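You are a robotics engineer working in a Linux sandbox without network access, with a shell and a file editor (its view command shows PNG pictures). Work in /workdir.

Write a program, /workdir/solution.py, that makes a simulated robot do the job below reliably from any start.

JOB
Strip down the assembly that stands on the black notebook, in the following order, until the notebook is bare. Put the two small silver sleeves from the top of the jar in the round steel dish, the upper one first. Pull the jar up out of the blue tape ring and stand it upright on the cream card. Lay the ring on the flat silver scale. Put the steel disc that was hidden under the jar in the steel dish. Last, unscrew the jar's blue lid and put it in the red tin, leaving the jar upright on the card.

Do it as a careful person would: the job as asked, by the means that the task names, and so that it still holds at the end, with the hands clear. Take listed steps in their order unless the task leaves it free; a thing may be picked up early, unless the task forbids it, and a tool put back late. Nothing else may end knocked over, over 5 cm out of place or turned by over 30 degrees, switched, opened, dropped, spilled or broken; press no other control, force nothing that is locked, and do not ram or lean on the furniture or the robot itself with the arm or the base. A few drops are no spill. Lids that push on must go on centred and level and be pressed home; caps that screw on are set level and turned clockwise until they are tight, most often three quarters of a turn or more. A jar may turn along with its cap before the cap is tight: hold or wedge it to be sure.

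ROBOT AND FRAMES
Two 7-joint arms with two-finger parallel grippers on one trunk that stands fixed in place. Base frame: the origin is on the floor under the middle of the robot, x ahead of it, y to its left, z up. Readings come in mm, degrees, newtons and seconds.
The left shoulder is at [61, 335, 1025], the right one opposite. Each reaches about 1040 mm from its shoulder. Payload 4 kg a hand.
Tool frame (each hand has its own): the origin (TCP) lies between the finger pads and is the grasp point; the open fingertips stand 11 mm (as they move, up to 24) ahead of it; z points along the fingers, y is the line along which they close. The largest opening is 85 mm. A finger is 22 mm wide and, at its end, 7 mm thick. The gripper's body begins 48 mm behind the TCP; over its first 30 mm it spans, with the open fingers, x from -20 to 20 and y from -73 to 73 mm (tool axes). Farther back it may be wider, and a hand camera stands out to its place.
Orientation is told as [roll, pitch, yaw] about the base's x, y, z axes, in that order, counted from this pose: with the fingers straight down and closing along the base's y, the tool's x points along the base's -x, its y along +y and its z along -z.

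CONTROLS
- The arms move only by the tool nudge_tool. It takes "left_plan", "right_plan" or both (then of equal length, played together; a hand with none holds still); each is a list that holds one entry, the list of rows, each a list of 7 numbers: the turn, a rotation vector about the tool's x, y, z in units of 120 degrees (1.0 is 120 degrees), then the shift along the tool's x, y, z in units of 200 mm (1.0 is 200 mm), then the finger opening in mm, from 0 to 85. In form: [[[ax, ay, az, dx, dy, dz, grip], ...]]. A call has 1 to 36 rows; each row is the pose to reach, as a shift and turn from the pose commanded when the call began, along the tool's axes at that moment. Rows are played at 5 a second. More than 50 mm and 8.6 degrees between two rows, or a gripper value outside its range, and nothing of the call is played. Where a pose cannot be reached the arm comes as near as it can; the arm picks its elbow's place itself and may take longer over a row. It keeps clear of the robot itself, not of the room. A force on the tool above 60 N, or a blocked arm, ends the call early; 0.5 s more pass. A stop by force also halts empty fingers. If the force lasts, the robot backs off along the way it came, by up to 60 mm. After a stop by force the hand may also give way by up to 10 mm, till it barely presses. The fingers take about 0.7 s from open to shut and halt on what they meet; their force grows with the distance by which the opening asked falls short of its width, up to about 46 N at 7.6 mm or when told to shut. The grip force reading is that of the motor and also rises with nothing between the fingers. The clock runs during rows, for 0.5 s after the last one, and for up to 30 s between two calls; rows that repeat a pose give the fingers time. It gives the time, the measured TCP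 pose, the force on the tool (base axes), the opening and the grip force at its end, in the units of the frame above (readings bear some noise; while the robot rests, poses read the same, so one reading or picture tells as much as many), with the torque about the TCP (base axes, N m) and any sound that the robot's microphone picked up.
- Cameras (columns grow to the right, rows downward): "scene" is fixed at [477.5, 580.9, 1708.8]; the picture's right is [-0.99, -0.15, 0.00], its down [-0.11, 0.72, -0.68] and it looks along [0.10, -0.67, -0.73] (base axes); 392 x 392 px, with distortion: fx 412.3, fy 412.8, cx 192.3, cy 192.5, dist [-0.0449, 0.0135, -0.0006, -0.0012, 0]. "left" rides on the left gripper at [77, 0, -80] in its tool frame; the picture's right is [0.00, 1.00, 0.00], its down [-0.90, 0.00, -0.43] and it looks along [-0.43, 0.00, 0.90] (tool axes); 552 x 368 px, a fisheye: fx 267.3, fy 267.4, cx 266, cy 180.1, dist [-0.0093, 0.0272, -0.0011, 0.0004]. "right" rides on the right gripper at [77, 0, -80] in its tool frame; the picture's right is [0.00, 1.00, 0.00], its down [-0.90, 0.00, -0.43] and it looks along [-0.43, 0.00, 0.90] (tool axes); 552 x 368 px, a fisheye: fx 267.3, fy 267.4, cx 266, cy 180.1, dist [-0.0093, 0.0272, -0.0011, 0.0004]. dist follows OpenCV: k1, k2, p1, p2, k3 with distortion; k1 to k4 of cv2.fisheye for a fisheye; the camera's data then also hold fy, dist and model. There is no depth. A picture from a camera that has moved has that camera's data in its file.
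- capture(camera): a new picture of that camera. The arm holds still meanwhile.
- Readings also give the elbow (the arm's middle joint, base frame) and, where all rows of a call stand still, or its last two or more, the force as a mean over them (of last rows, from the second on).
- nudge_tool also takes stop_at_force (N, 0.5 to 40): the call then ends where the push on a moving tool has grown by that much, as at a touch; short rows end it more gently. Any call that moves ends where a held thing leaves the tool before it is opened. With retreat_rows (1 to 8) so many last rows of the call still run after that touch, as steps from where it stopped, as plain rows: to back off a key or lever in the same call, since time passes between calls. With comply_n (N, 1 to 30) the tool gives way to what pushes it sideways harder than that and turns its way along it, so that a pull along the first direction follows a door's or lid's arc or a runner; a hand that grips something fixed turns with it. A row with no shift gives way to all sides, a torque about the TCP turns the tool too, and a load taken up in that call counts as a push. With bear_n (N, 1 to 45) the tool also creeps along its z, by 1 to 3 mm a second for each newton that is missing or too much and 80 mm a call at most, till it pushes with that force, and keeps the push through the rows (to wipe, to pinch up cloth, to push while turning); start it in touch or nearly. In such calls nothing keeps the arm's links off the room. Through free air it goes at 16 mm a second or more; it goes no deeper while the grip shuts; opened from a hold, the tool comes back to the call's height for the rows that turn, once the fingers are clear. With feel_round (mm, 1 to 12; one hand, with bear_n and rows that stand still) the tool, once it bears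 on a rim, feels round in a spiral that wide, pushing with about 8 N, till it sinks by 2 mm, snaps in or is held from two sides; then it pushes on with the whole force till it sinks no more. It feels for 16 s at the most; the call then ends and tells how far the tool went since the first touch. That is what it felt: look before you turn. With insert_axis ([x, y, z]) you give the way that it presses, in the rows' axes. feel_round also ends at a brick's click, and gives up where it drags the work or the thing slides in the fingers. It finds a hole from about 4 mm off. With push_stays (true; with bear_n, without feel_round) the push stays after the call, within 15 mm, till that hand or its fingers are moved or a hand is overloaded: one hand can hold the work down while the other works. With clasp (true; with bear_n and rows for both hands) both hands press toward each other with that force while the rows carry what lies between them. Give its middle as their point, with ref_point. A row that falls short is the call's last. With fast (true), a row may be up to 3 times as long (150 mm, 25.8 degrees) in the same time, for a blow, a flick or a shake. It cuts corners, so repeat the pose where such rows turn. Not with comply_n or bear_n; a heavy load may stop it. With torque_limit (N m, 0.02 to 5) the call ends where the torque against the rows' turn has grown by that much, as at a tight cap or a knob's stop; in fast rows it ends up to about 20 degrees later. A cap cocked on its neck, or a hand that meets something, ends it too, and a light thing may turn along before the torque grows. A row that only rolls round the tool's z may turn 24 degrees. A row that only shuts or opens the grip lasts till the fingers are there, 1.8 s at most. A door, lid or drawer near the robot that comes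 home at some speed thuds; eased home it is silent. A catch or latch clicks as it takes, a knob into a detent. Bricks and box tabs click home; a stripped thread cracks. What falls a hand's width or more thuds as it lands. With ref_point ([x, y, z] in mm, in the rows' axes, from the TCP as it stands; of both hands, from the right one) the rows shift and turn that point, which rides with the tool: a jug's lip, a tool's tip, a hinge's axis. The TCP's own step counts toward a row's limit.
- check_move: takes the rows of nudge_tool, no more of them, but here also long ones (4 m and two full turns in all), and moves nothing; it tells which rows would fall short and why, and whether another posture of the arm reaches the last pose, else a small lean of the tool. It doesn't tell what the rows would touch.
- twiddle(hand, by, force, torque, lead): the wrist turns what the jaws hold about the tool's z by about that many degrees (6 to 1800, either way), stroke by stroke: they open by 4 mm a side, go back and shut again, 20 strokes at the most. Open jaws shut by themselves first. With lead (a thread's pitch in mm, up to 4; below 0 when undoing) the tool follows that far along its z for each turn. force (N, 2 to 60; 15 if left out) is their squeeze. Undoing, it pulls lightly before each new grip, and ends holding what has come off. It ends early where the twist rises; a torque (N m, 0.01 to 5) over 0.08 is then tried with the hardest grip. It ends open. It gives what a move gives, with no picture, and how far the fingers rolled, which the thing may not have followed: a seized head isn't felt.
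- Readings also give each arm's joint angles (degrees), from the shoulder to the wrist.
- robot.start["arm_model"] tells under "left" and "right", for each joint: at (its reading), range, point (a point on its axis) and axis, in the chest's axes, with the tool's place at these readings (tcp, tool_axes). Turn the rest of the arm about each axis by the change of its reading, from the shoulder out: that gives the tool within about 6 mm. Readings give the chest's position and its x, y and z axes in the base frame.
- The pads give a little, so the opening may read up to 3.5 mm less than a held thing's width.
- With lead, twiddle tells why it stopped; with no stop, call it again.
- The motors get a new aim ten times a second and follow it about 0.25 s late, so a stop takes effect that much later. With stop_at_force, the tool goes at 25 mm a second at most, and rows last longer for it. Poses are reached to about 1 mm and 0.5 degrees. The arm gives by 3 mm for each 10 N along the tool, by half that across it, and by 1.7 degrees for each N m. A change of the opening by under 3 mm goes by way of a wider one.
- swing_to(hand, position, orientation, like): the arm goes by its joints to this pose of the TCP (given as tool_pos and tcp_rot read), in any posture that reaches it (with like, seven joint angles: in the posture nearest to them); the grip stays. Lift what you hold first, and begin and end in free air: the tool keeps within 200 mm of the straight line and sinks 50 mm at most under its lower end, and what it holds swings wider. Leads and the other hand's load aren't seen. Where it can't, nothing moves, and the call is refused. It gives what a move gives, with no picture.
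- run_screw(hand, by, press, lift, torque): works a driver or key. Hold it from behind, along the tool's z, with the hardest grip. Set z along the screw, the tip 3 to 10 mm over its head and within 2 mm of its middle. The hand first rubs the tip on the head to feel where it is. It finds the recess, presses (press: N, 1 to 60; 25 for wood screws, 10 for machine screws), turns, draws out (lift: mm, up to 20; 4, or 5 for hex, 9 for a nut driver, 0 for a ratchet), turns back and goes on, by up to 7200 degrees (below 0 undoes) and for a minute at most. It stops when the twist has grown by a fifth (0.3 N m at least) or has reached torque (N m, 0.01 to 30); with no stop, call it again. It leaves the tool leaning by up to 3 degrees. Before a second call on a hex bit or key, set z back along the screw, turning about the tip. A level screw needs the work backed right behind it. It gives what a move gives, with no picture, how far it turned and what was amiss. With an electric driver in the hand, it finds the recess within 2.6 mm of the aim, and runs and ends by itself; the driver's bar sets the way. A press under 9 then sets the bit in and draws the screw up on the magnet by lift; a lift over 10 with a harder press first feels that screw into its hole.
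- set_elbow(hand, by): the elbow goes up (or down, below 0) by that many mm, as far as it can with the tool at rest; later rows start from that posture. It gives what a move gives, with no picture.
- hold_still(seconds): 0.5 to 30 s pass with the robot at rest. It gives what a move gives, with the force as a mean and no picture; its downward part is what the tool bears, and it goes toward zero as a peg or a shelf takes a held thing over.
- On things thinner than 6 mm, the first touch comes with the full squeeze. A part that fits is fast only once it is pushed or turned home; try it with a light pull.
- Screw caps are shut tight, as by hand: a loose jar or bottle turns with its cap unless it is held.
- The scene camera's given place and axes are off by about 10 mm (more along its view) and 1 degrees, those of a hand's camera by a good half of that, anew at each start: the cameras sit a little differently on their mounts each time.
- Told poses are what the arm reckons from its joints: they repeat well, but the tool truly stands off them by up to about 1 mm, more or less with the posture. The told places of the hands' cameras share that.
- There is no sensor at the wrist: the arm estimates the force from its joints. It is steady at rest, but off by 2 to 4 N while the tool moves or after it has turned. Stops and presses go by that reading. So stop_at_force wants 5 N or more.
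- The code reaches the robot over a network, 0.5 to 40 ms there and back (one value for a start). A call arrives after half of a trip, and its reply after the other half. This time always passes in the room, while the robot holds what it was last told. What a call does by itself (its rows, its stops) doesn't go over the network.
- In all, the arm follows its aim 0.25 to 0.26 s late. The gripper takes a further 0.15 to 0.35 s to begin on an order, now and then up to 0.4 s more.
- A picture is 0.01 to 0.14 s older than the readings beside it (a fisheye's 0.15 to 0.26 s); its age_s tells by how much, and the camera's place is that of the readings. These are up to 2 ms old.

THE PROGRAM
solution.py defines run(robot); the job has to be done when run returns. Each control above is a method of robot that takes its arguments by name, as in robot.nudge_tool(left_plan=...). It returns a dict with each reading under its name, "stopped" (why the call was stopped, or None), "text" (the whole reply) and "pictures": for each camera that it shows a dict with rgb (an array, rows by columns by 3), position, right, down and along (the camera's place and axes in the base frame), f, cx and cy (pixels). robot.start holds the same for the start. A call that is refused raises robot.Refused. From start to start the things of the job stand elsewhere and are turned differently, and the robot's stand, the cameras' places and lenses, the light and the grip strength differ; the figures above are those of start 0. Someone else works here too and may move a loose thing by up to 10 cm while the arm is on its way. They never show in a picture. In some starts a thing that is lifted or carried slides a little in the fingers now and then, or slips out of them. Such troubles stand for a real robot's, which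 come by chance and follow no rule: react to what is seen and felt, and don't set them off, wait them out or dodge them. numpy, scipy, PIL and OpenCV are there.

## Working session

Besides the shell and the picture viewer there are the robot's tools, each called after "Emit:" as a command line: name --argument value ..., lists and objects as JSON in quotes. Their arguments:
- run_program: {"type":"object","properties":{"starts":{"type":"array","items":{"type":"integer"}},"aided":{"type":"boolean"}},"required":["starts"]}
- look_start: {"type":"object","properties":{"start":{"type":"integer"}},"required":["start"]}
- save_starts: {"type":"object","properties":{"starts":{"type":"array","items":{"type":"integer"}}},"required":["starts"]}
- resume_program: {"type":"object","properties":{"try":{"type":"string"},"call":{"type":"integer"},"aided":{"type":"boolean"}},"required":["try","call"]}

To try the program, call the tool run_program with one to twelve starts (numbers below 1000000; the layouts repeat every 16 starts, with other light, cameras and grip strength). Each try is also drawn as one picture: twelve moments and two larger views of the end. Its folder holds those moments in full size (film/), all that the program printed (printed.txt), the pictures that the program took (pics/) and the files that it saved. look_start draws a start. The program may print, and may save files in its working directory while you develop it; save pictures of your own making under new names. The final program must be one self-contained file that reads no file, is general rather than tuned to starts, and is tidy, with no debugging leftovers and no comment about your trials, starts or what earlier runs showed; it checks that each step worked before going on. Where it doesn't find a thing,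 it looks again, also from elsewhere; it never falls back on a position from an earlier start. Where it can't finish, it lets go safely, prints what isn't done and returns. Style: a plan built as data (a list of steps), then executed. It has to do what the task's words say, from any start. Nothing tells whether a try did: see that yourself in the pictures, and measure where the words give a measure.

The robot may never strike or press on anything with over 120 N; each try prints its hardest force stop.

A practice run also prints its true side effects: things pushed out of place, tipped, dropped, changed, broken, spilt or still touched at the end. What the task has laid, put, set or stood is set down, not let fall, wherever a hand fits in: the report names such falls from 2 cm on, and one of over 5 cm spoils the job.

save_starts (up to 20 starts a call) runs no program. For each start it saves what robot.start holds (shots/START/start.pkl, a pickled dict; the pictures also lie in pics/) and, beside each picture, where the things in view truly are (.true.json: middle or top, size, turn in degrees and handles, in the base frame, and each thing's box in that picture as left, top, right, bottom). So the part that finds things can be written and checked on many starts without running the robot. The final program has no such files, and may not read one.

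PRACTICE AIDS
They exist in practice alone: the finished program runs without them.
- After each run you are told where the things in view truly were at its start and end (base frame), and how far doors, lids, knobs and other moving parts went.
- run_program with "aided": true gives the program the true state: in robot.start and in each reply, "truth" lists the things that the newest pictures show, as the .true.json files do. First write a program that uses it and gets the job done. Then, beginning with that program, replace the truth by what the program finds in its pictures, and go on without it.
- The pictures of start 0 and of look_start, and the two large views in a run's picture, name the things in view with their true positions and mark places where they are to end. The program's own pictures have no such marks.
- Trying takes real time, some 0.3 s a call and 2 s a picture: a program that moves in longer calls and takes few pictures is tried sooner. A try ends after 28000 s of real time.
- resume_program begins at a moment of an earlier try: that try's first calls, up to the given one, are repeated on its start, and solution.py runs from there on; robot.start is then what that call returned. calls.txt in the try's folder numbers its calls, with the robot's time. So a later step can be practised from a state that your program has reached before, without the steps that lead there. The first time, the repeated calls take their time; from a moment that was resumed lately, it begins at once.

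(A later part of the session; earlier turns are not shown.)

View /workdir/m_scene.png

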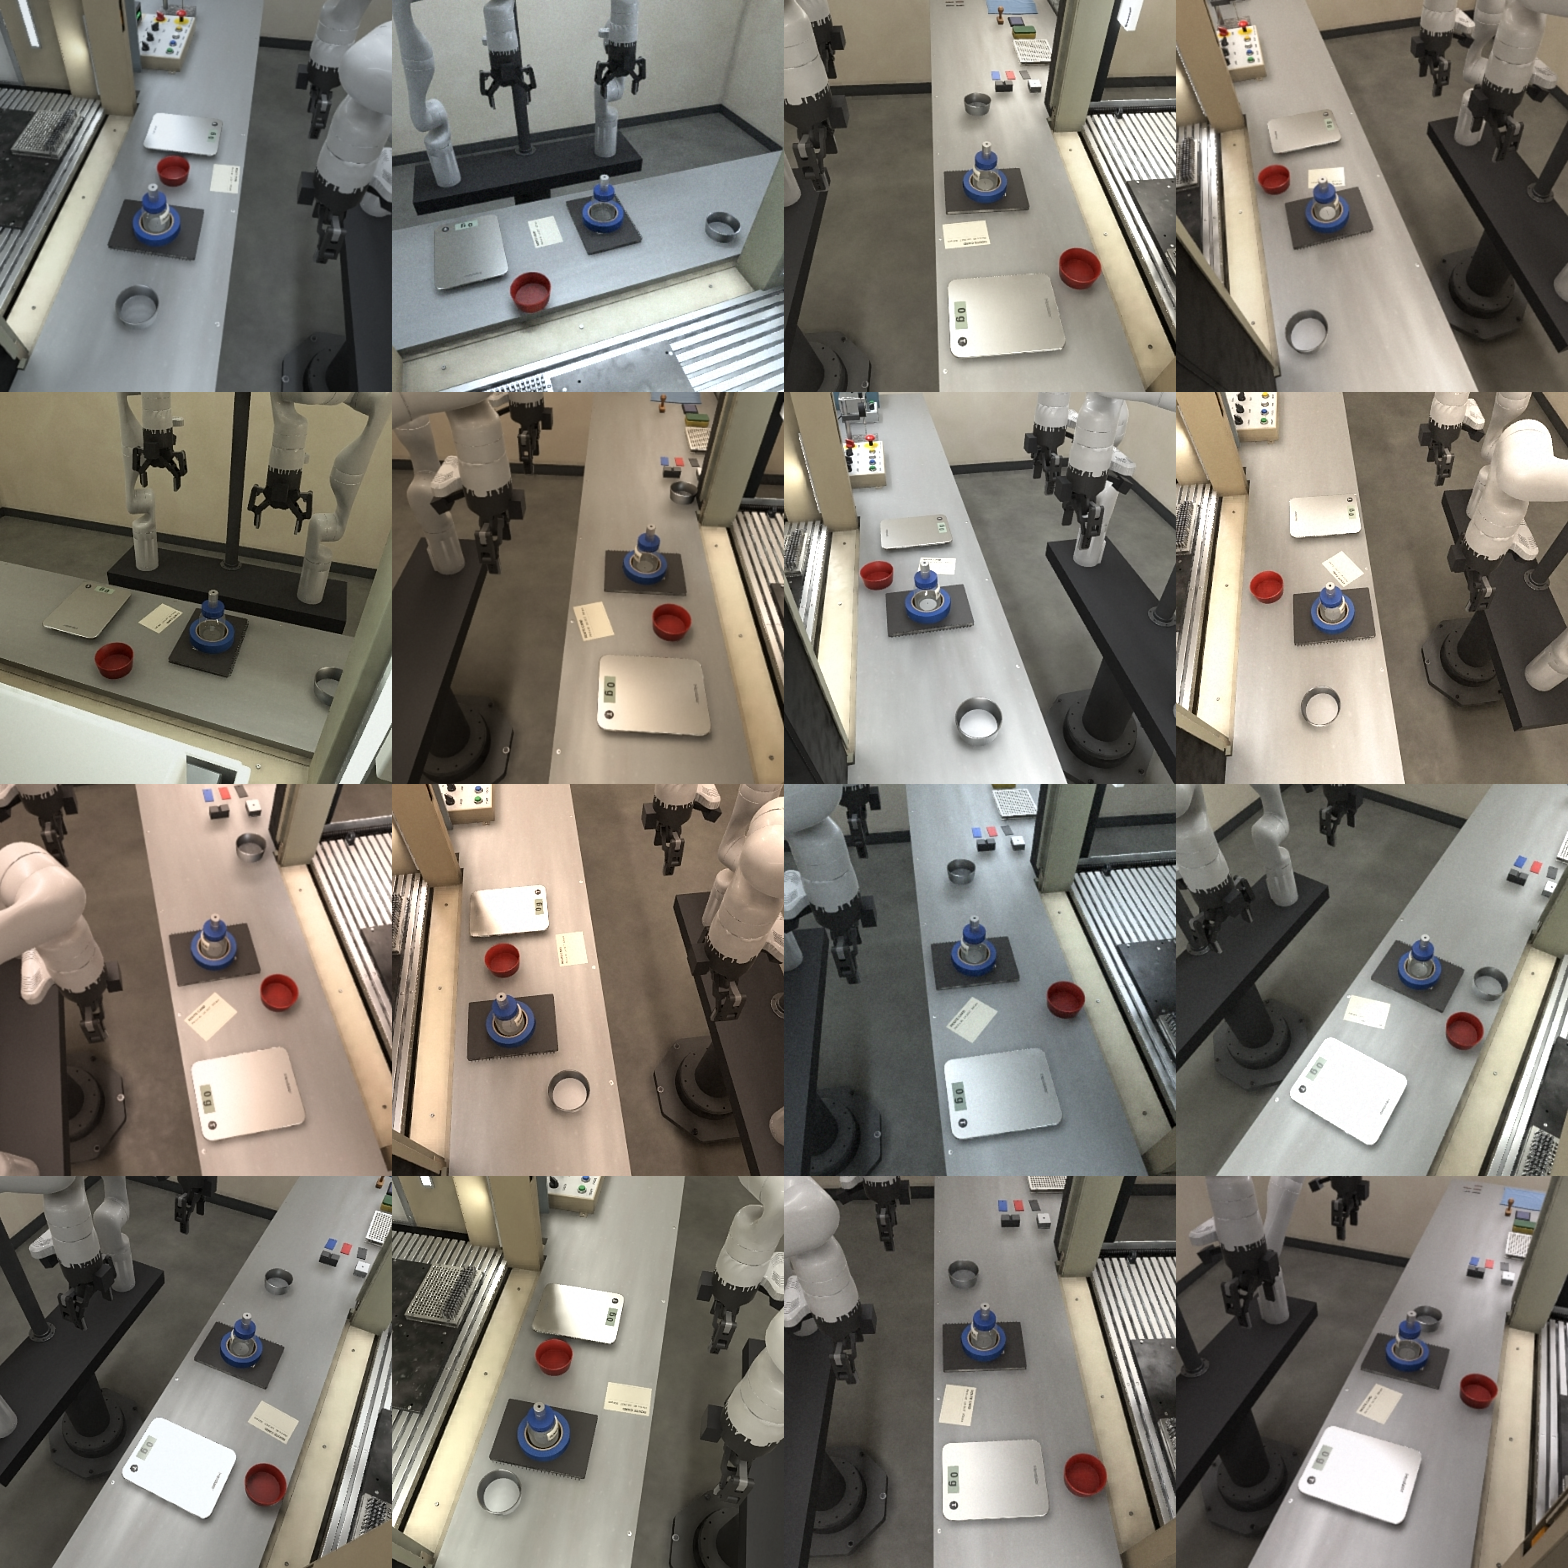

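```bash
cd /workdir; python3 -c "
import cv2,numpy as np
ims=[cv2.resize(cv2.imread(f'shots/{s}/pics/000_scene.png'),None,fx=2,fy=2,interpolation=cv2.INTER_CUBIC) for s in (1,5,8,4)]
cv2.imwrite('m1.png',np.vstack([np.hstack(ims[i*2:i*2+2]) for i in range(2)]))
import pickle
for s in range(16):
    d=pickle.load(open(f'shots/{s}/start.pkl','rb'))
    m=d['arm_model']['left']; P=np.array(m['point'])
    print(s,np.round(np.linalg.norm(np.diff(np.vstack([P,m['tcp']]),axis=0),axis=1),1), m['at'], d['arm_model']['right']['at'])
"
```

```text
0 [128.5 210.5 210.5 208.5 105.9 167.5 142. ] [13.66, 3.56, -19.46, 80.34, 1.19, 96.32, 147.03] [33.62, 3.47, 1.6, 80.17, -0.16, 96.37, 147.98]
1 [128.5 210.5 210.5 208.5 106.  167.5 142. ] [-8.87, 7.24, -29.87, 77.01, 3.69, 96.69, 159.59] [36.92, 11.64, -2.66, 70.68, 0.58, 97.78, 140.56]
2 [128.5 210.5 210.5 208.6 105.9 167.5 142. ] [31.53, -2.25, 4.5, 80.43, 0.17, 101.82, 153.02] [38.51, 12.46, -0.07, 61.84, -0.01, 105.69, 141.44]
3 [128.5 210.5 210.5 208.6 105.9 167.5 142. ] [25.02, 5.49, -9.11, 71.89, 0.88, 102.73, 146.1] [32.56, 5.86, -1.72, 77.63, 0.18, 96.59, 145.69]
4 [128.5 210.4 210.5 208.5 106.  167.5 142. ] [-21.73, 13.76, -54.68, 73.86, 11.27, 97.93, 149.5] [31.62, 8.69, -4.85, 65.82, 0.75, 105.49, 143.89]
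5 [128.5 210.5 210.5 208.5 105.9 167.5 142.1] [-2.52, 2.32, -15.32, 81.51, 0.62, 96.24, 167.31] [40.12, 13.65, -0.44, 67.97, 0.08, 98.38, 139.32]
6 [128.5 210.5 210.5 208.5 105.9 167.4 142.1] [30.7, 9.7, -8.06, 73.23, 1.35, 97.19, 141.54] [32.84, 5.91, -1.49, 77.47, 0.14, 96.58, 145.62]
7 [128.5 210.5 210.5 208.6 105.9 167.4 142.1] [-38.64, 6.78, -58.57, 79.89, 5.81, 96.53, 160.89] [35.56, 10.04, -2.51, 72.62, 0.44, 97.35, 142.02]
8 [128.5 210.5 210.5 208.5 105.9 167.5 142. ] [76.22, -7.24, 43.38, 80.07, 5.13, 105.13, 148.27] [28.52, 5.41, -5.74, 78.14, 0.56, 96.47, 145.79]
9 [128.5 210.5 210.5 208.5 106.  167.5 142. ] [29.3, 1.35, -0.07, 74.29, 0.02, 104.37, 150.6] [29.96, 2.51, -0.6, 74.52, 0.0, 102.98, 149.34]
10 [128.5 210.5 210.4 208.6 105.9 167.5 142. ] [1.11, 1.62, -10.59, 82.2, 0.29, 96.23, 168.31] [35.24, 10.54, -3.49, 71.98, 0.63, 97.52, 141.37]
11 [128.5 210.5 210.4 208.5 105.9 167.5 142. ] [-4.89, 1.68, -16.63, 82.19, 0.44, 96.2, 168.3] [32.11, 6.78, -3.24, 76.51, 0.38, 96.73, 144.72]
12 [128.5 210.5 210.5 208.6 105.9 167.4 142.1] [-5.48, 5.52, -23.35, 78.47, 2.19, 96.47, 162.47] [33.02, 5.7, -1.1, 77.75, 0.13, 96.56, 145.89]
13 [128.5 210.5 210.5 208.5 105.9 167.5 142. ] [26.28, 3.93, -6.0, 72.29, 0.5, 103.71, 147.9] [32.75, 7.49, -3.24, 75.67, 0.42, 96.84, 144.1]
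14 [128.5 210.4 210.6 208.6 106.  167.5 142. ] [-4.52, 7.57, -25.73, 76.43, 3.3, 96.73, 159.37] [34.51, 7.37, -1.03, 75.84, 0.15, 96.84, 144.47]
15 [128.5 210.5 210.6 208.5 106.  167.4 142.1] [128.74, -29.66, 73.2, 81.84, 29.41, 105.23, 130.59] [32.06, 5.21, -1.66, 78.33, 0.15, 96.5, 146.29]
```

View /workdir/m1.png

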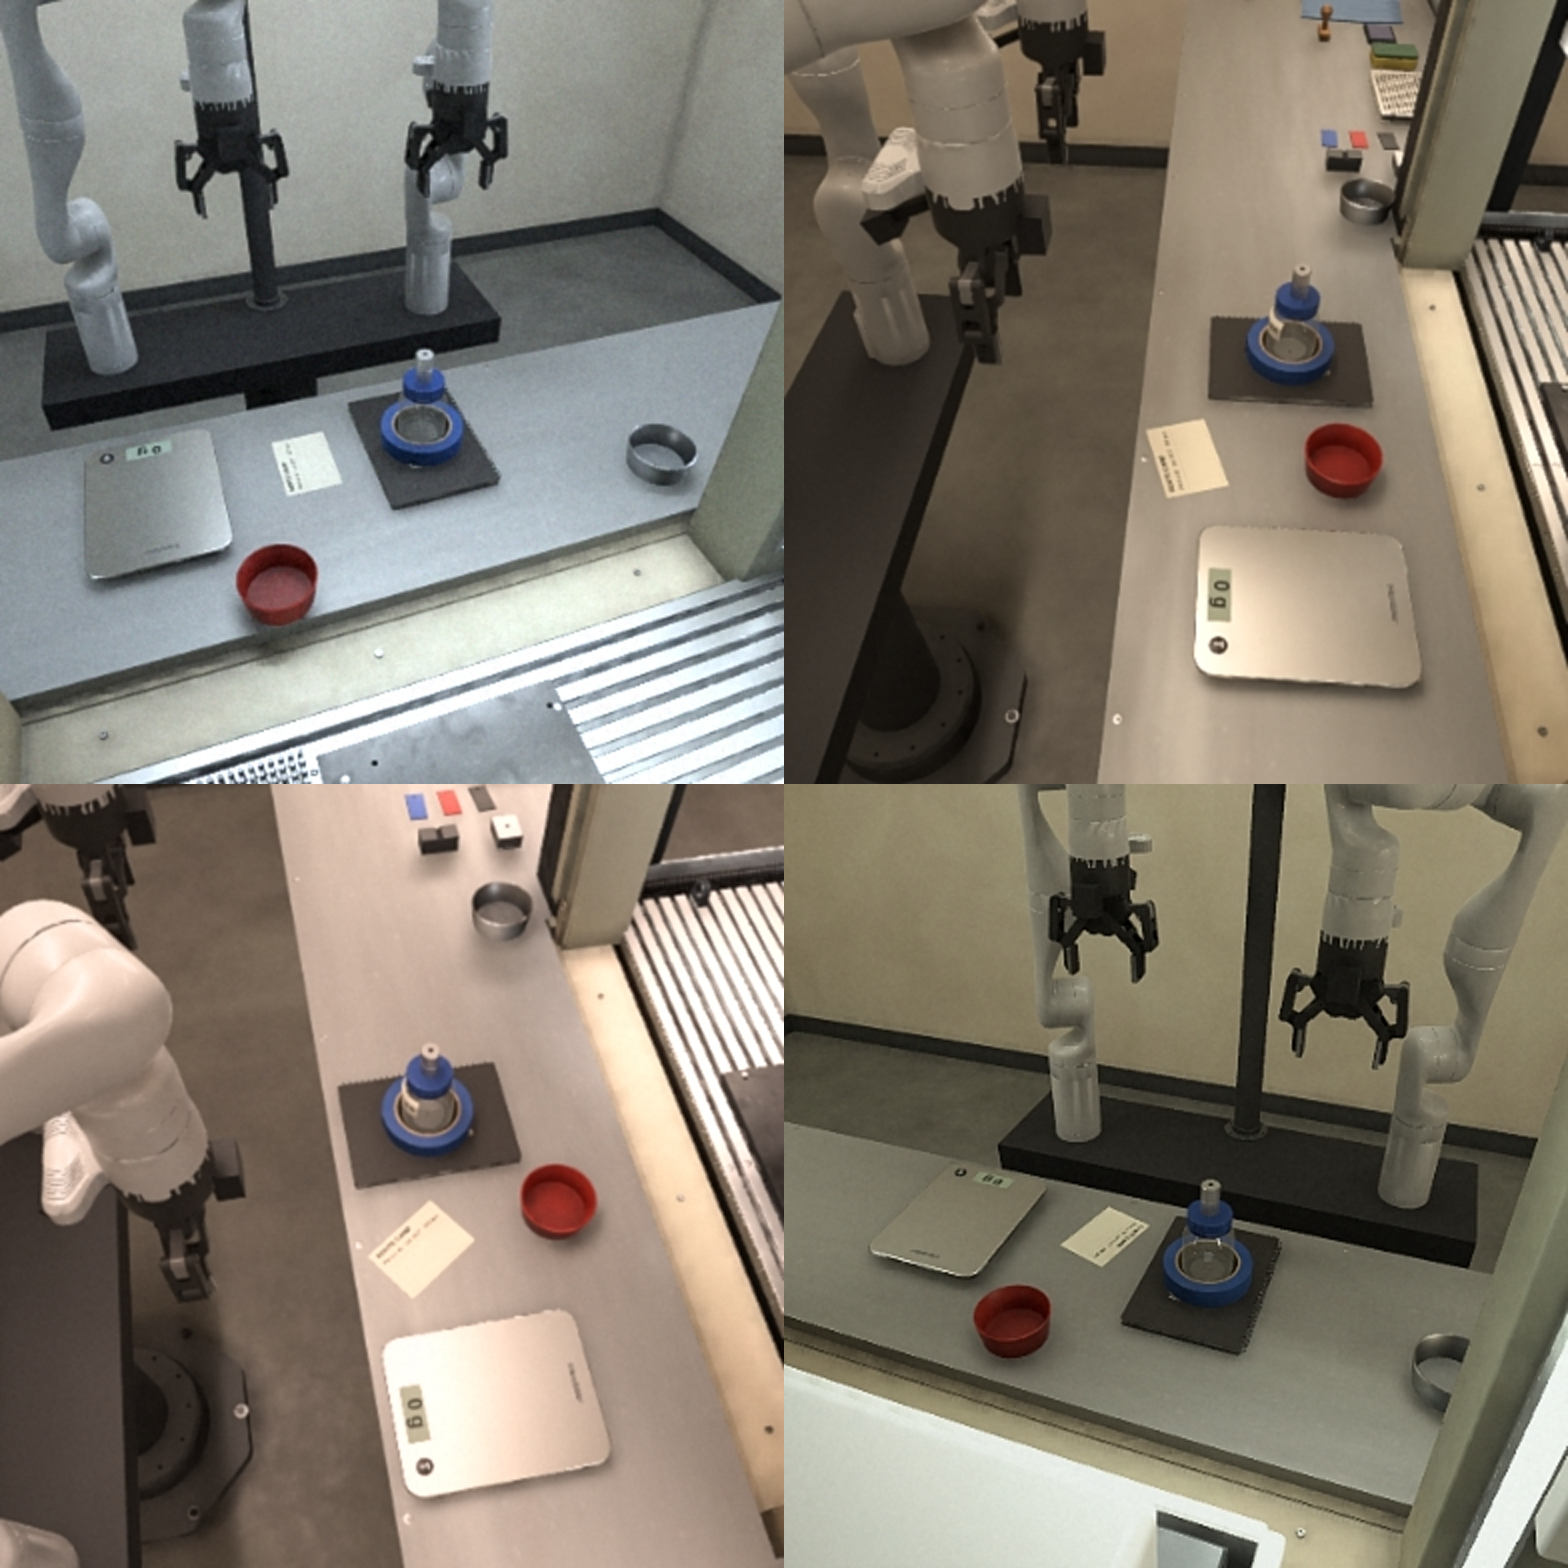

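```bash
mkdir -p /workdir/dev; cd /workdir/dev; cat > base.py <<'E'
import numpy as np, cv2, time, pickle, os
from scipy.spatial.transform import Rotation as Rot
R0=np.diag([-1.,1,-1])
def att(heading,tilt):
    return Rot.from_euler('ZY',[heading,180-tilt],degrees=True).as_matrix()@np.diag([-1.,-1,1])
def rpy(R): return Rot.from_matrix(R@R0).as_euler('xyz',degrees=True)
def unrpy(a): return Rot.from_euler('xyz',a,degrees=True).as_matrix()@R0
class Bot:
    def __init__(s,robot):
        s.r=robot; s.last=robot.start; s.grip={h:min(85,robot.start[h+'_grip_width']) for h in('left','right')}; s.log=[]
    def pose(s,h): return np.array(s.last[h+'_tool_pos'],float),unrpy(s.last[h+'_tcp_rot'])
    def rows(s,h,p,R,grip=None,step=40,turn=8):
        p0,Rs=s.pose(h)
        if grip is not None: s.grip[h]=grip
        d=Rs.T@(np.array(p,float)-p0); w=Rot.from_matrix(Rs.T@R).as_rotvec(degrees=True)
        n=max(1,int(np.ceil(max(np.linalg.norm(d)/step,np.linalg.norm(w)/turn))))
        return [[*map(float,w*k/n/120),*map(float,d*k/n/200),float(s.grip[h])] for k in range(1,n+1)]
    def move(s,h,p,R=None,grip=None,step=40,turn=8,show=False,**kw):
        if R is None: R=s.pose(h)[1]
        rows=s.rows(h,p,R,grip,step,turn)
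        t=time.time()
        s.last=s.r.nudge_tool(**{h+'_plan':[rows]},**kw)
        s.say(h,'move',p,show)
        return s.last
    def say(s,h,what,p=None,show=False):
        L=s.last
        print(what,h,None if p is None else np.round(p,1),'->',L[h+'_tool_pos'],L[h+'_tcp_rot'],'F',L[h+'_wrist_force'],'M',L[h+'_moment'],'w',L[h+'_grip_width'],L[h+'_grasp_force'],'q',L[h+'_joint angles'],'t',L['time_s'],'stop',L['stopped'],list(L.get('pictures',{})))
        if show: print(L['text'])
    def fingers(s,h,w,n=3,**kw):
        s.grip[h]=w
        s.last=s.r.nudge_tool(**{h+'_plan':[[[0,0,0,0,0,0,float(w)]]*n]},**kw); s.say(h,'grip',[w]); return s.last
    def shot(s,cam):
        r=s.r.capture(camera=cam); s.log.append(r); return r
    def truth(s,r=None):
        return (r or s.last).get('truth')
E
python3 -c "
from base import *
print(att(180,0).round(2)); print(att(0,25).round(2)); print(att(90,90).round(2))"
cat > e1.py <<'E'
def run(robot):
    b=Bot(robot)
    print(os.getcwd(), robot.start.keys(), [m for m in dir(robot) if not m.startswith('_')])
    print(robot.start.get('truth'))
    b.move('left',[400,300,1170],att(270,0),show=True)
    b.move('left',[560,330,1150],att(0,25))
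    b.move('right',[400,-300,1170],att(90,0))
    b.move('right',[560,-330,1150],att(0,25))
    r=b.shot('left'); print(r['text'], r.keys()); print(r.get('truth'))
    b.shot('right'); b.shot('scene')
    print(robot.check_move(left_plan=[b.rows('left',[950,0,1150],att(0,25),step=100)])['text'])
    b.move('left',[630,40,1130],att(-28,25)); b.shot('left')
    b.move('left',[655,2,1085],att(-28,20)); b.shot('left')
    b.move('left',[630,200,1100],att(-12,20))
    b.move('left',[640,214,990],att(-12,20)); b.shot('left')
    b.fingers('left',22); b.shot('left'); b.fingers('left',0); b.shot('left'); b.fingers('left',85)
    b.move('left',[600,100,1150],att(0,0))
    b.move('right',[600,-200,1150],att(70,70)); b.shot('right')
    b.move('right',[600,-100,1180],att(80,90)); b.shot('right')
    b.fingers('left',44);b.move('left',[600,100,1150],att(-90,0)); b.shot('right')
    b.move('left',[600,100,1150],att(-170,0)); b.shot('right')
    b.shot('scene')
    pickle.dump(b.log,open('log.pkl','wb'))
E
cat base.py e1.py > ../solution.py
```

```text
[[-1.  0. -0.]
 [ 0.  1.  0.]
 [ 0.  0. -1.]]
[[ 0.91  0.    0.42]
 [ 0.   -1.    0.  ]
 [ 0.42  0.   -0.91]]
[[ 0.  1.  0.]
 [-0. -0.  1.]
 [ 1.  0.  0.]]
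```

Emit:
run_program --starts '[0]' --aided true

```text
start 0: the program ran to its end; ended at 36 s after 31 calls; force stops 0; side effects: none; picture: runs/002_start0/film.png
truly, at the start (base frame, mm): aluminium spacer middle [670.0, -6.0, 1046.0], turned -90.0 degrees; steel dish middle [661.0, 210.0, 918.0], turned 131.0 degrees; aluminium spacer middle [670.0, -6.0, 1026.0], turned -90.0 degrees; sample jar middle [670.0, -6.0, 969.0], turned -90.0 degrees; route card middle [526.0, -213.0, 900.0], turned 92.0 degrees; masking tape middle [670.0, -6.0, 925.0], turned -90.0 degrees; parts scale pan top [688.0, -366.0, 918.0], turned -90.0 degrees; steel disc middle [670.0, -6.0, 919.0], turned -90.0 degrees; reject tin middle [668.0, -197.0, 918.0], turned 101.0 degrees; jar lid middle [670.0, -6.0, 1009.0], turned -90.0 degrees; parts scale tare button middle [584.0, -421.0, 919.0], slid to -0.0 (shut 0.0, open 2.0); notebook middle [670.0, -6.0, 906.0], turned -90.0 degrees
truly, at the end (base frame, mm): aluminium spacer middle [670.0, -6.0, 1046.0], turned -90.0 degrees; steel dish middle [661.0, 210.0, 918.0], turned 131.0 degrees; aluminium spacer middle [670.0, -6.0, 1026.0], turned -90.0 degrees; sample jar middle [670.0, -6.0, 969.0], turned -90.0 degrees; route card middle [526.0, -213.0, 900.0], turned 92.0 degrees; masking tape middle [670.0, -6.0, 925.0], turned -90.0 degrees; steel disc middle [670.0, -6.0, 919.0], turned -90.0 degrees; reject tin middle [668.0, -197.0, 918.0], turned 101.0 degrees; jar lid middle [670.0, -6.0, 1009.0], turned -90.0 degrees; notebook middle [670.0, -6.0, 906.0], turned -90.0 degrees; parts scale middle [670.0, -366.0, 909.0], turned -90.0 degrees
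truly, parts that move: parts scale tare button slides from 0 (shut) to 2 (open) mm: -0 at the start, -0 to -0 on the way, -0 at the end
 short by 55.0 mm and 0.0 degrees; no clear posture reaches the last pose from here)
move left [ 630   40 1130] -> [630.9, 39.5, 1128.9] [-0.2, 24.6, 152.5] F [-1.2, 0.0, 3.4] M [0.18, -0.02, -0.25] w 85.2 0.1 q [23.2, 28.3, -6.8, 59.2, 4.2, 68.1, -1.8] t 14.2 stop None []
move left [ 655    2 1085] -> [655.5, 2.4, 1086.2] [-0.3, 20.2, 151.8] F [-0.4, 0.9, 2.2] M [-0.07, 0.03, -0.28] w 85.2 0.1 q [26.4, 38.2, -6.2, 48.2, 5.1, 73.5, -3.0] t 15.2 stop None []
move left [ 630  200 1100] -> [629.8, 200.4, 1098.2] [0.7, 20.1, 168.2] F [-0.5, 0.8, 0.8] M [-0.08, 0.05, -0.17] w 85.2 0.1 q [10.6, 23.1, -2.9, 71.1, 0.9, 65.7, -1.4] t 16.7 stop None []
move left [640 214 990] -> [640.7, 213.8, 990.3] [-0.5, 20.0, 167.7] F [-0.9, -1.5, 1.3] M [0.11, -0.04, -0.33] w 85.2 0.0 q [9.8, 27.7, -2.4, 84.1, 1.9, 48.3, -0.5] t 17.8 stop None []
grip left [22] -> [640.5, 214.3, 989.8] [-0.6, 19.9, 167.7] F [-1.1, -1.0, 0.1] M [0.21, -0.2, -0.23] w 22.3 0.0 q [9.8, 27.7, -2.3, 84.2, 2.0, 48.3, -0.6] t 20.0 stop None []
grip left [0] -> [640.5, 214.3, 989.8] [-0.6, 19.9, 167.7] F [-1.2, -0.7, 0.4] M [0.13, -0.23, -0.2] w 0.0 33.3 q [9.8, 27.7, -2.3, 84.2, 2.0, 48.3, -0.6] t 21.6 stop None []
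grip left [85] -> [640.5, 214.2, 989.8] [-0.6, 19.9, 167.7] F [-0.8, -0.5, -0.1] M [0.12, -0.16, -0.2] w 85.2 0.1 q [9.8, 27.7, -2.3, 84.2, 2.0, 48.3, -0.6] t 23.7 stop None []
move left [ 600  100 1150] -> [599.3, 101.5, 1150.3] [0.2, 0.4, 180.0] F [0.1, 1.3, 1.7] M [-0.11, 0.12, -0.28] w 85.2 0.0 q [23.0, 46.3, 0.7, 16.4, -0.5, 116.8, -22.7] t 25.6 stop None []
move right [ 600 -200 1150] -> [601.1, -200.6, 1149.9] [-1.0, 70.0, -111.0] F [1.2, 0.7, 0.3] M [-0.45, -0.03, 0.75] w 85.2 0.1 q [-21.4, 26.4, -4.8, 91.4, -71.4, 77.4, 114.9] t 28.6 stop None []
move right [ 600 -100 1180] -> [599.6, -99.9, 1180.2] [33.2, 89.7, -67.1] F [0.1, 0.0, 1.2] M [-0.45, -0.11, 0.53] w 85.2 0.2 q [-18.1, 35.8, -14.6, 92.0, -85.5, 81.5, 127.0] t 29.7 stop None []
grip left [44] -> [599.4, 101.3, 1149.8] [0.2, 0.3, 180.0] F [1.9, 1.8, 1.5] M [-0.24, 0.36, -0.22] w 43.9 0.0 q [22.9, 46.4, 0.7, 16.2, -0.6, 117.1, -22.7] t 31.4 stop None []
move left [ 600  100 1150] -> [599.2, 100.3, 1148.8] [0.0, 0.3, 89.9] F [-0.7, 1.7, 0.7] M [-0.25, -0.1, -0.05] w 43.9 0.0 q [22.5, 46.8, -2.1, 15.7, 1.5, 117.3, 66.8] t 34.7 stop None []
move left [ 600  100 1150] -> [599.2, 100.3, 1149.1] [-0.1, 0.3, 90.0] F [-1.0, 1.6, 0.9] M [-0.18, -0.18, -0.12] w 43.9 0.1 q [22.5, 46.8, -2.1, 15.7, 1.5, 117.4, 66.7] t 35.5 stop None []
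```

```bash
cd /workdir/runs/002_start0; ls . pics film; head -c 6000 printed.txt | cut -c1-900; cat calls.txt | head -8 | cut -c1-300
```

```text
.:
calls.txt
film
film.png
log.pkl
pics
printed.txt
solution.py

film:
00_0s.png
01_6s.png
02_12s.png
03_12s.png
04_12s.png
05_18s.png
06_24s.png
07_30s.png
08_35s.png
09_35s.png
10_36s.png
11_36s.png

pics:
000_left.json
000_left.png
000_right.json
000_right.png
000_scene.json
000_scene.png
007_left.json
007_left.png
008_right.json
008_right.png
009_scene.json
009_scene.png
012_left.json
012_left.png
014_left.json
014_left.png
018_left.json
018_left.png
020_left.json
020_left.png
022_left.json
022_left.png
027_right.json
027_right.png
030_right.json
030_right.png
033_right.json
033_right.png
036_right.json
036_right.png
037_scene.json
037_scene.png
/workdir/runs/002_start0 dict_keys(['stopped', 'text', 'time_s', 'left_tool_pos', 'left_tcp_rot', 'left_wrist_force', 'left_moment', 'left_grip_width', 'left_grasp_force', 'left_joint angles', 'left_elbow', 'right_tool_pos', 'right_tcp_rot', 'right_wrist_force', 'right_moment', 'right_grip_width', 'right_grasp_force', 'right_joint angles', 'right_elbow', 'chest position', 'chest axes', 'truth', 'pictures', 'arm_model']) ['Refused', 'start']
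[{'name': 'aluminium spacer', 'centre': [670.0, -6.0, 1046.0], 'size': [22.0, 22.0, 20.0], 'yaw': -90.0, 'tilt': 0, 'foot_top_z': [1036.0, 1056.0]}, {'name': 'steel dish', 'centre': [661.0, 210.0, 918.0], 'size': [90.0, 88.0, 35.0], 'yaw': 131.0, 'tilt': 0, 'foot_top_z': [900.0, 935.0]}, {'name': 'aluminium spacer', 'centre': [670.0, -6.0, 1026.0], 'size': [22.0, 22.0, 20.0], 'yaw': -90.0, 'tilt': 0, 'foot_top_z': [1016.0, 1036.0]}, {'name': 'sample jar', 'centre': [670.0, -6.0, 969.0], 'size': [64.0, 64.0, 88.0], 'yaw': -90.0, 'tilt': 0, 'foot_top_z': [925.0, 1013.0]}, {'name': 'route card', 'centre': [526.0, -213.0, 900.0], 'size': [105.0, 74.0, 0.0], 'yaw': 92.0, 'tilt': 0, 'foot_top_z': [900.0, 900.0]}, {'name': 'masking tape', 'centre': [670.0, -6.0, 925.0], 'size': [112.0, 112.0, 25.0], 'yaw': -90.0, 'tilt': 0, 'foot_top_z': [913.0, 938.0]}, {'name': 'parts scale pan', 'top': [688.
move left [ 400  300 1170] -> [399.9, 300.3, 1170.4] [0.0, 0.2, 90.2] F [-0.2, 1.7, 2.5] M [-0.17, -0.05, -0.15] w 85.2 0.1 q [1.1, 4.1, -3.9, 79.5, 0.1, 96.5, 84.9] t 3.0 stop None []
time_s: 3.0
left_tool_pos: [399.9, 300.3, 1170.4]
left_tcp_rot: [0.0, 0.2, 90.2]
left_wrist_force: [-0.2, 1.7, 2.5]
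left_moment: [-0.17, -0.05, -0.15]
left_grip_width: 85.2
left_grasp_force: 0.1
left_joint angles: [1.1, 4.1, -3.9, 79.5, 0.1, 96.5, 84.9]
left_elbow: [88.8, 335.0, 1445.0]
right_tool_pos: [345.3, -148.9, 1170.2]
right_tcp_rot: [0.1, 0.0, 0.0]
right_wrist_force: [1.2, 0.7, 0.7]
right_moment: [-0.24, 0.19, -0.11]
right_grip_width: 85.2
right_grasp_force: 0.0
right_joint angles: [33.6, 3.5, 1.6, 80.2, -0.2, 96.4, 148.0]
right_elbow: [84.0, -320.0, 1444.8]
left joints allow a turn about the tool's z of: [90.0, -260.0]
chest position: [-0.1, -0.1, 1024.8]
chest axes: [[1.0, 0.0, 0.0], [0.0, 1.0, 0.0], [0.0, 0.0, 1.0]]
move left [ 560  330 1150] -> [560.7, 329.7, 1149.8] [0.2, 25.0, 179.7] F [-0.9, 1.1, 1.6] M [-0.24, -0.01, -0.39] w 85.2 0.0 q [3.1, 7.5, 4.1, 84.6, -1.3, 62.9, 1.5] t 5.9 stop None []
move right [ 400 -300 1170] -> [400.3, -299.9, 1169.2] [-0.3, 0.2, -89.9] F [0.7, -1.0, 2.1] M [-0.24, 0.11, 0.35] w 85.2 0.1 q [19.0, 3.8, 15.9, 80.0, -1.3, 96.6, 86.8] t 8.8 stop None []
move right [ 560 -330 1150] -> [560.0, -329.7, 1150.9] [0.2, 25.3, -179.9] F [0.9, -0.5, 0.5] M [-0.35, 0.05, 0.62] w 85.2 0.0 q [19.3, 7.1, 22.7, 85.4, -4.2, 62.7, 3.8] t 11.9 stop None []
taken dict_keys(['stopped', 'text', 'taken', 'truth', 'pictures'])
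[{'name': 'aluminium spacer', 'centre': [670.0, -6.0, 1046.0], 'size': [22.0, 22.0, 20.0], 'yaw': -90.0, 'tilt': 0, 'foot_top_z': [1036.0, 1056.0]}, {'name': 'steel dish', 'centre': [661.0, 210.0, 918.0], 'size': [90.0, 88.0, 35.0], 'yaw': 131.0, 'tilt': 0, 'foot_top_z': [900.0, 935.0]}, {'name': 'aluminium spacer', 'centre': [670.0, -6.0, 1026.0], 'size': [22.0, 22.0, 20.0], 'yaw': -90.0, 'tilt': 0, 'foot_top_z': [1016.0, 1036.0]}, {'name': 'sample jar', 'centre': [670.0, -6.0, 969.0], 'size': [64.0, 64.0, 88.0], 'yaw': -90.0, 'tilt': 0, 'foot_top_z': [925.0, 1013.0]}, {'name': 'route card', 'centre': [526.0, -213.0, 900.0], 'size': [105.0, 74.0, 0.0], 'yaw': 92.0, 'tilt': 0, 'foot_top_z': [900.0, 900.0]}, {'name': 'masking tape', 'centre': [670.0, -6.0, 925.0], 'size': [112.0, 112.0, 25.0], 'yaw': -90.0, 'tilt': 0, 'foot_top_z': [913.0, 938.0]}, {'name': 'parts scale pan', 'top': [688.
1 3.0 s nudge_tool
2 5.9 s nudge_tool
3 8.8 s nudge_tool
4 11.9 s nudge_tool
5 12.0 s capture
6 12.0 s capture
7 12.0 s capture
8 12.1 s check_move
```

View /workdir/runs/002_start0/film.png

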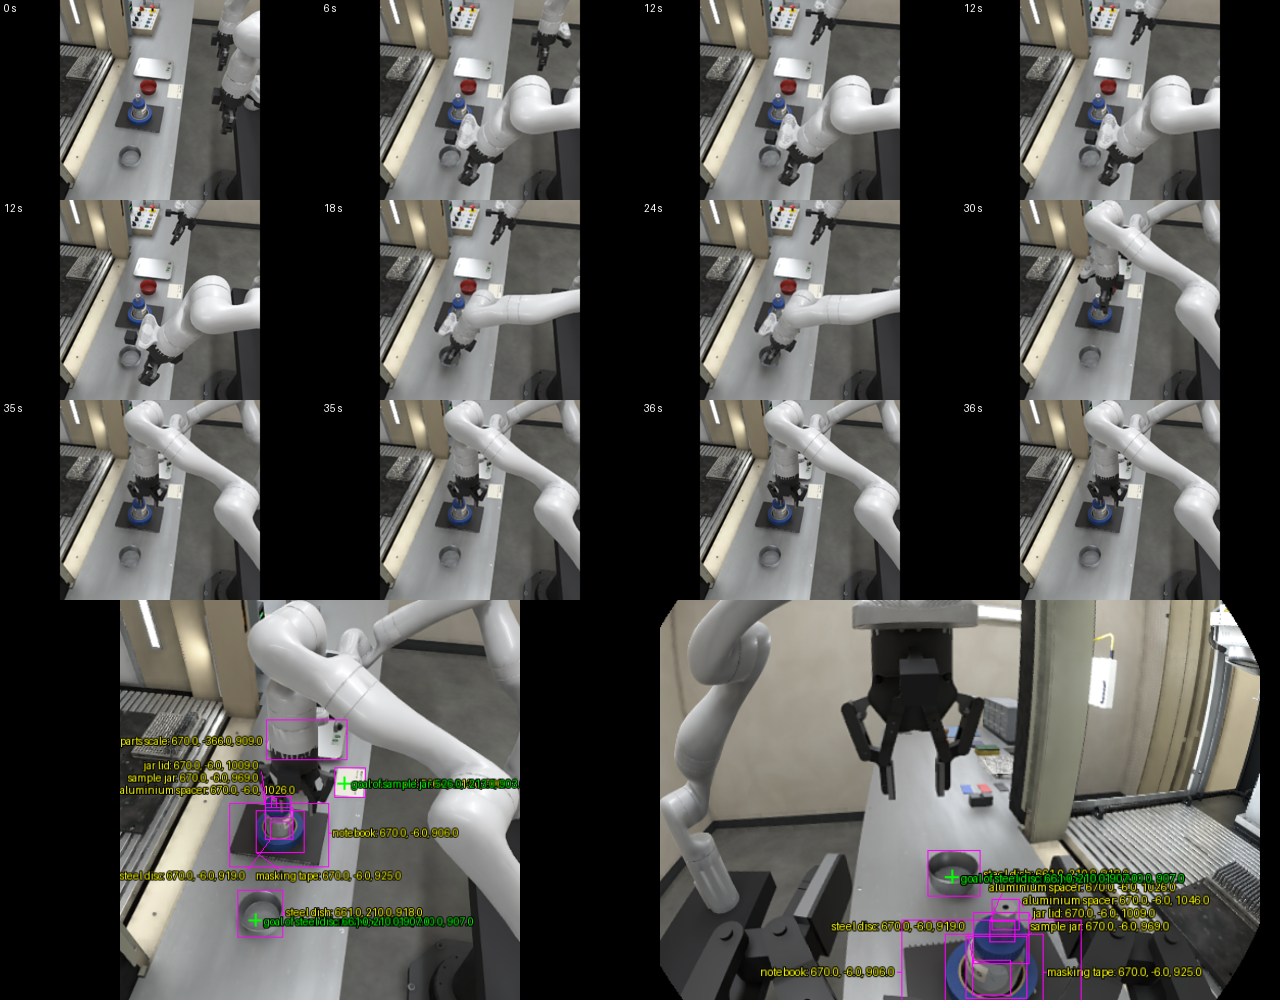

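```bash
cd /workdir; cat > dev/mont.py <<'E'
import sys,cv2,numpy as np
out=sys.argv[1]; cols=int(sys.argv[2]); sc=float(sys.argv[3]); fs=sys.argv[4:]
ims=[cv2.imread(f) for f in fs]
H=max(i.shape[0] for i in ims); W=max(i.shape[1] for i in ims)
T=[]
for f,i in zip(fs,ims):
    c=np.zeros((H,W,3),np.uint8); c[:i.shape[0],:i.shape[1]]=i
    c=cv2.resize(c,None,fx=sc,fy=sc,interpolation=cv2.INTER_AREA if sc<1 else cv2.INTER_CUBIC)
    p=f.split('/'); cv2.putText(c,(p[-3][:14]+' ' if len(p)>2 else '')+p[-1][:-4],(3,12),0,0.42,(0,255,255),1); T.append(c)
while len(T)%cols: T.append(np.zeros_like(T[0]))
cv2.imwrite(out,np.vstack([np.hstack(T[i:i+cols]) for i in range(0,len(T),cols)]))
E
cd runs/002_start0/pics; python3 /workdir/dev/mont.py /workdir/m1.png 3 1 007_left.png 008_right.png 012_left.png 014_left.png 018_left.png 020_left.png 022_left.png 027_right.png 030_right.png 033_right.png 036_right.png; grep -n "short" ../printed.txt | cut -c1-900
```

```text
29:left hand would fall short: row 4, 5, 6 (row 4: joint 4 at its end (1 is at the shoulder); short by 55.0 mm and 0.0 degrees; no clear posture reaches the last pose from here)
```

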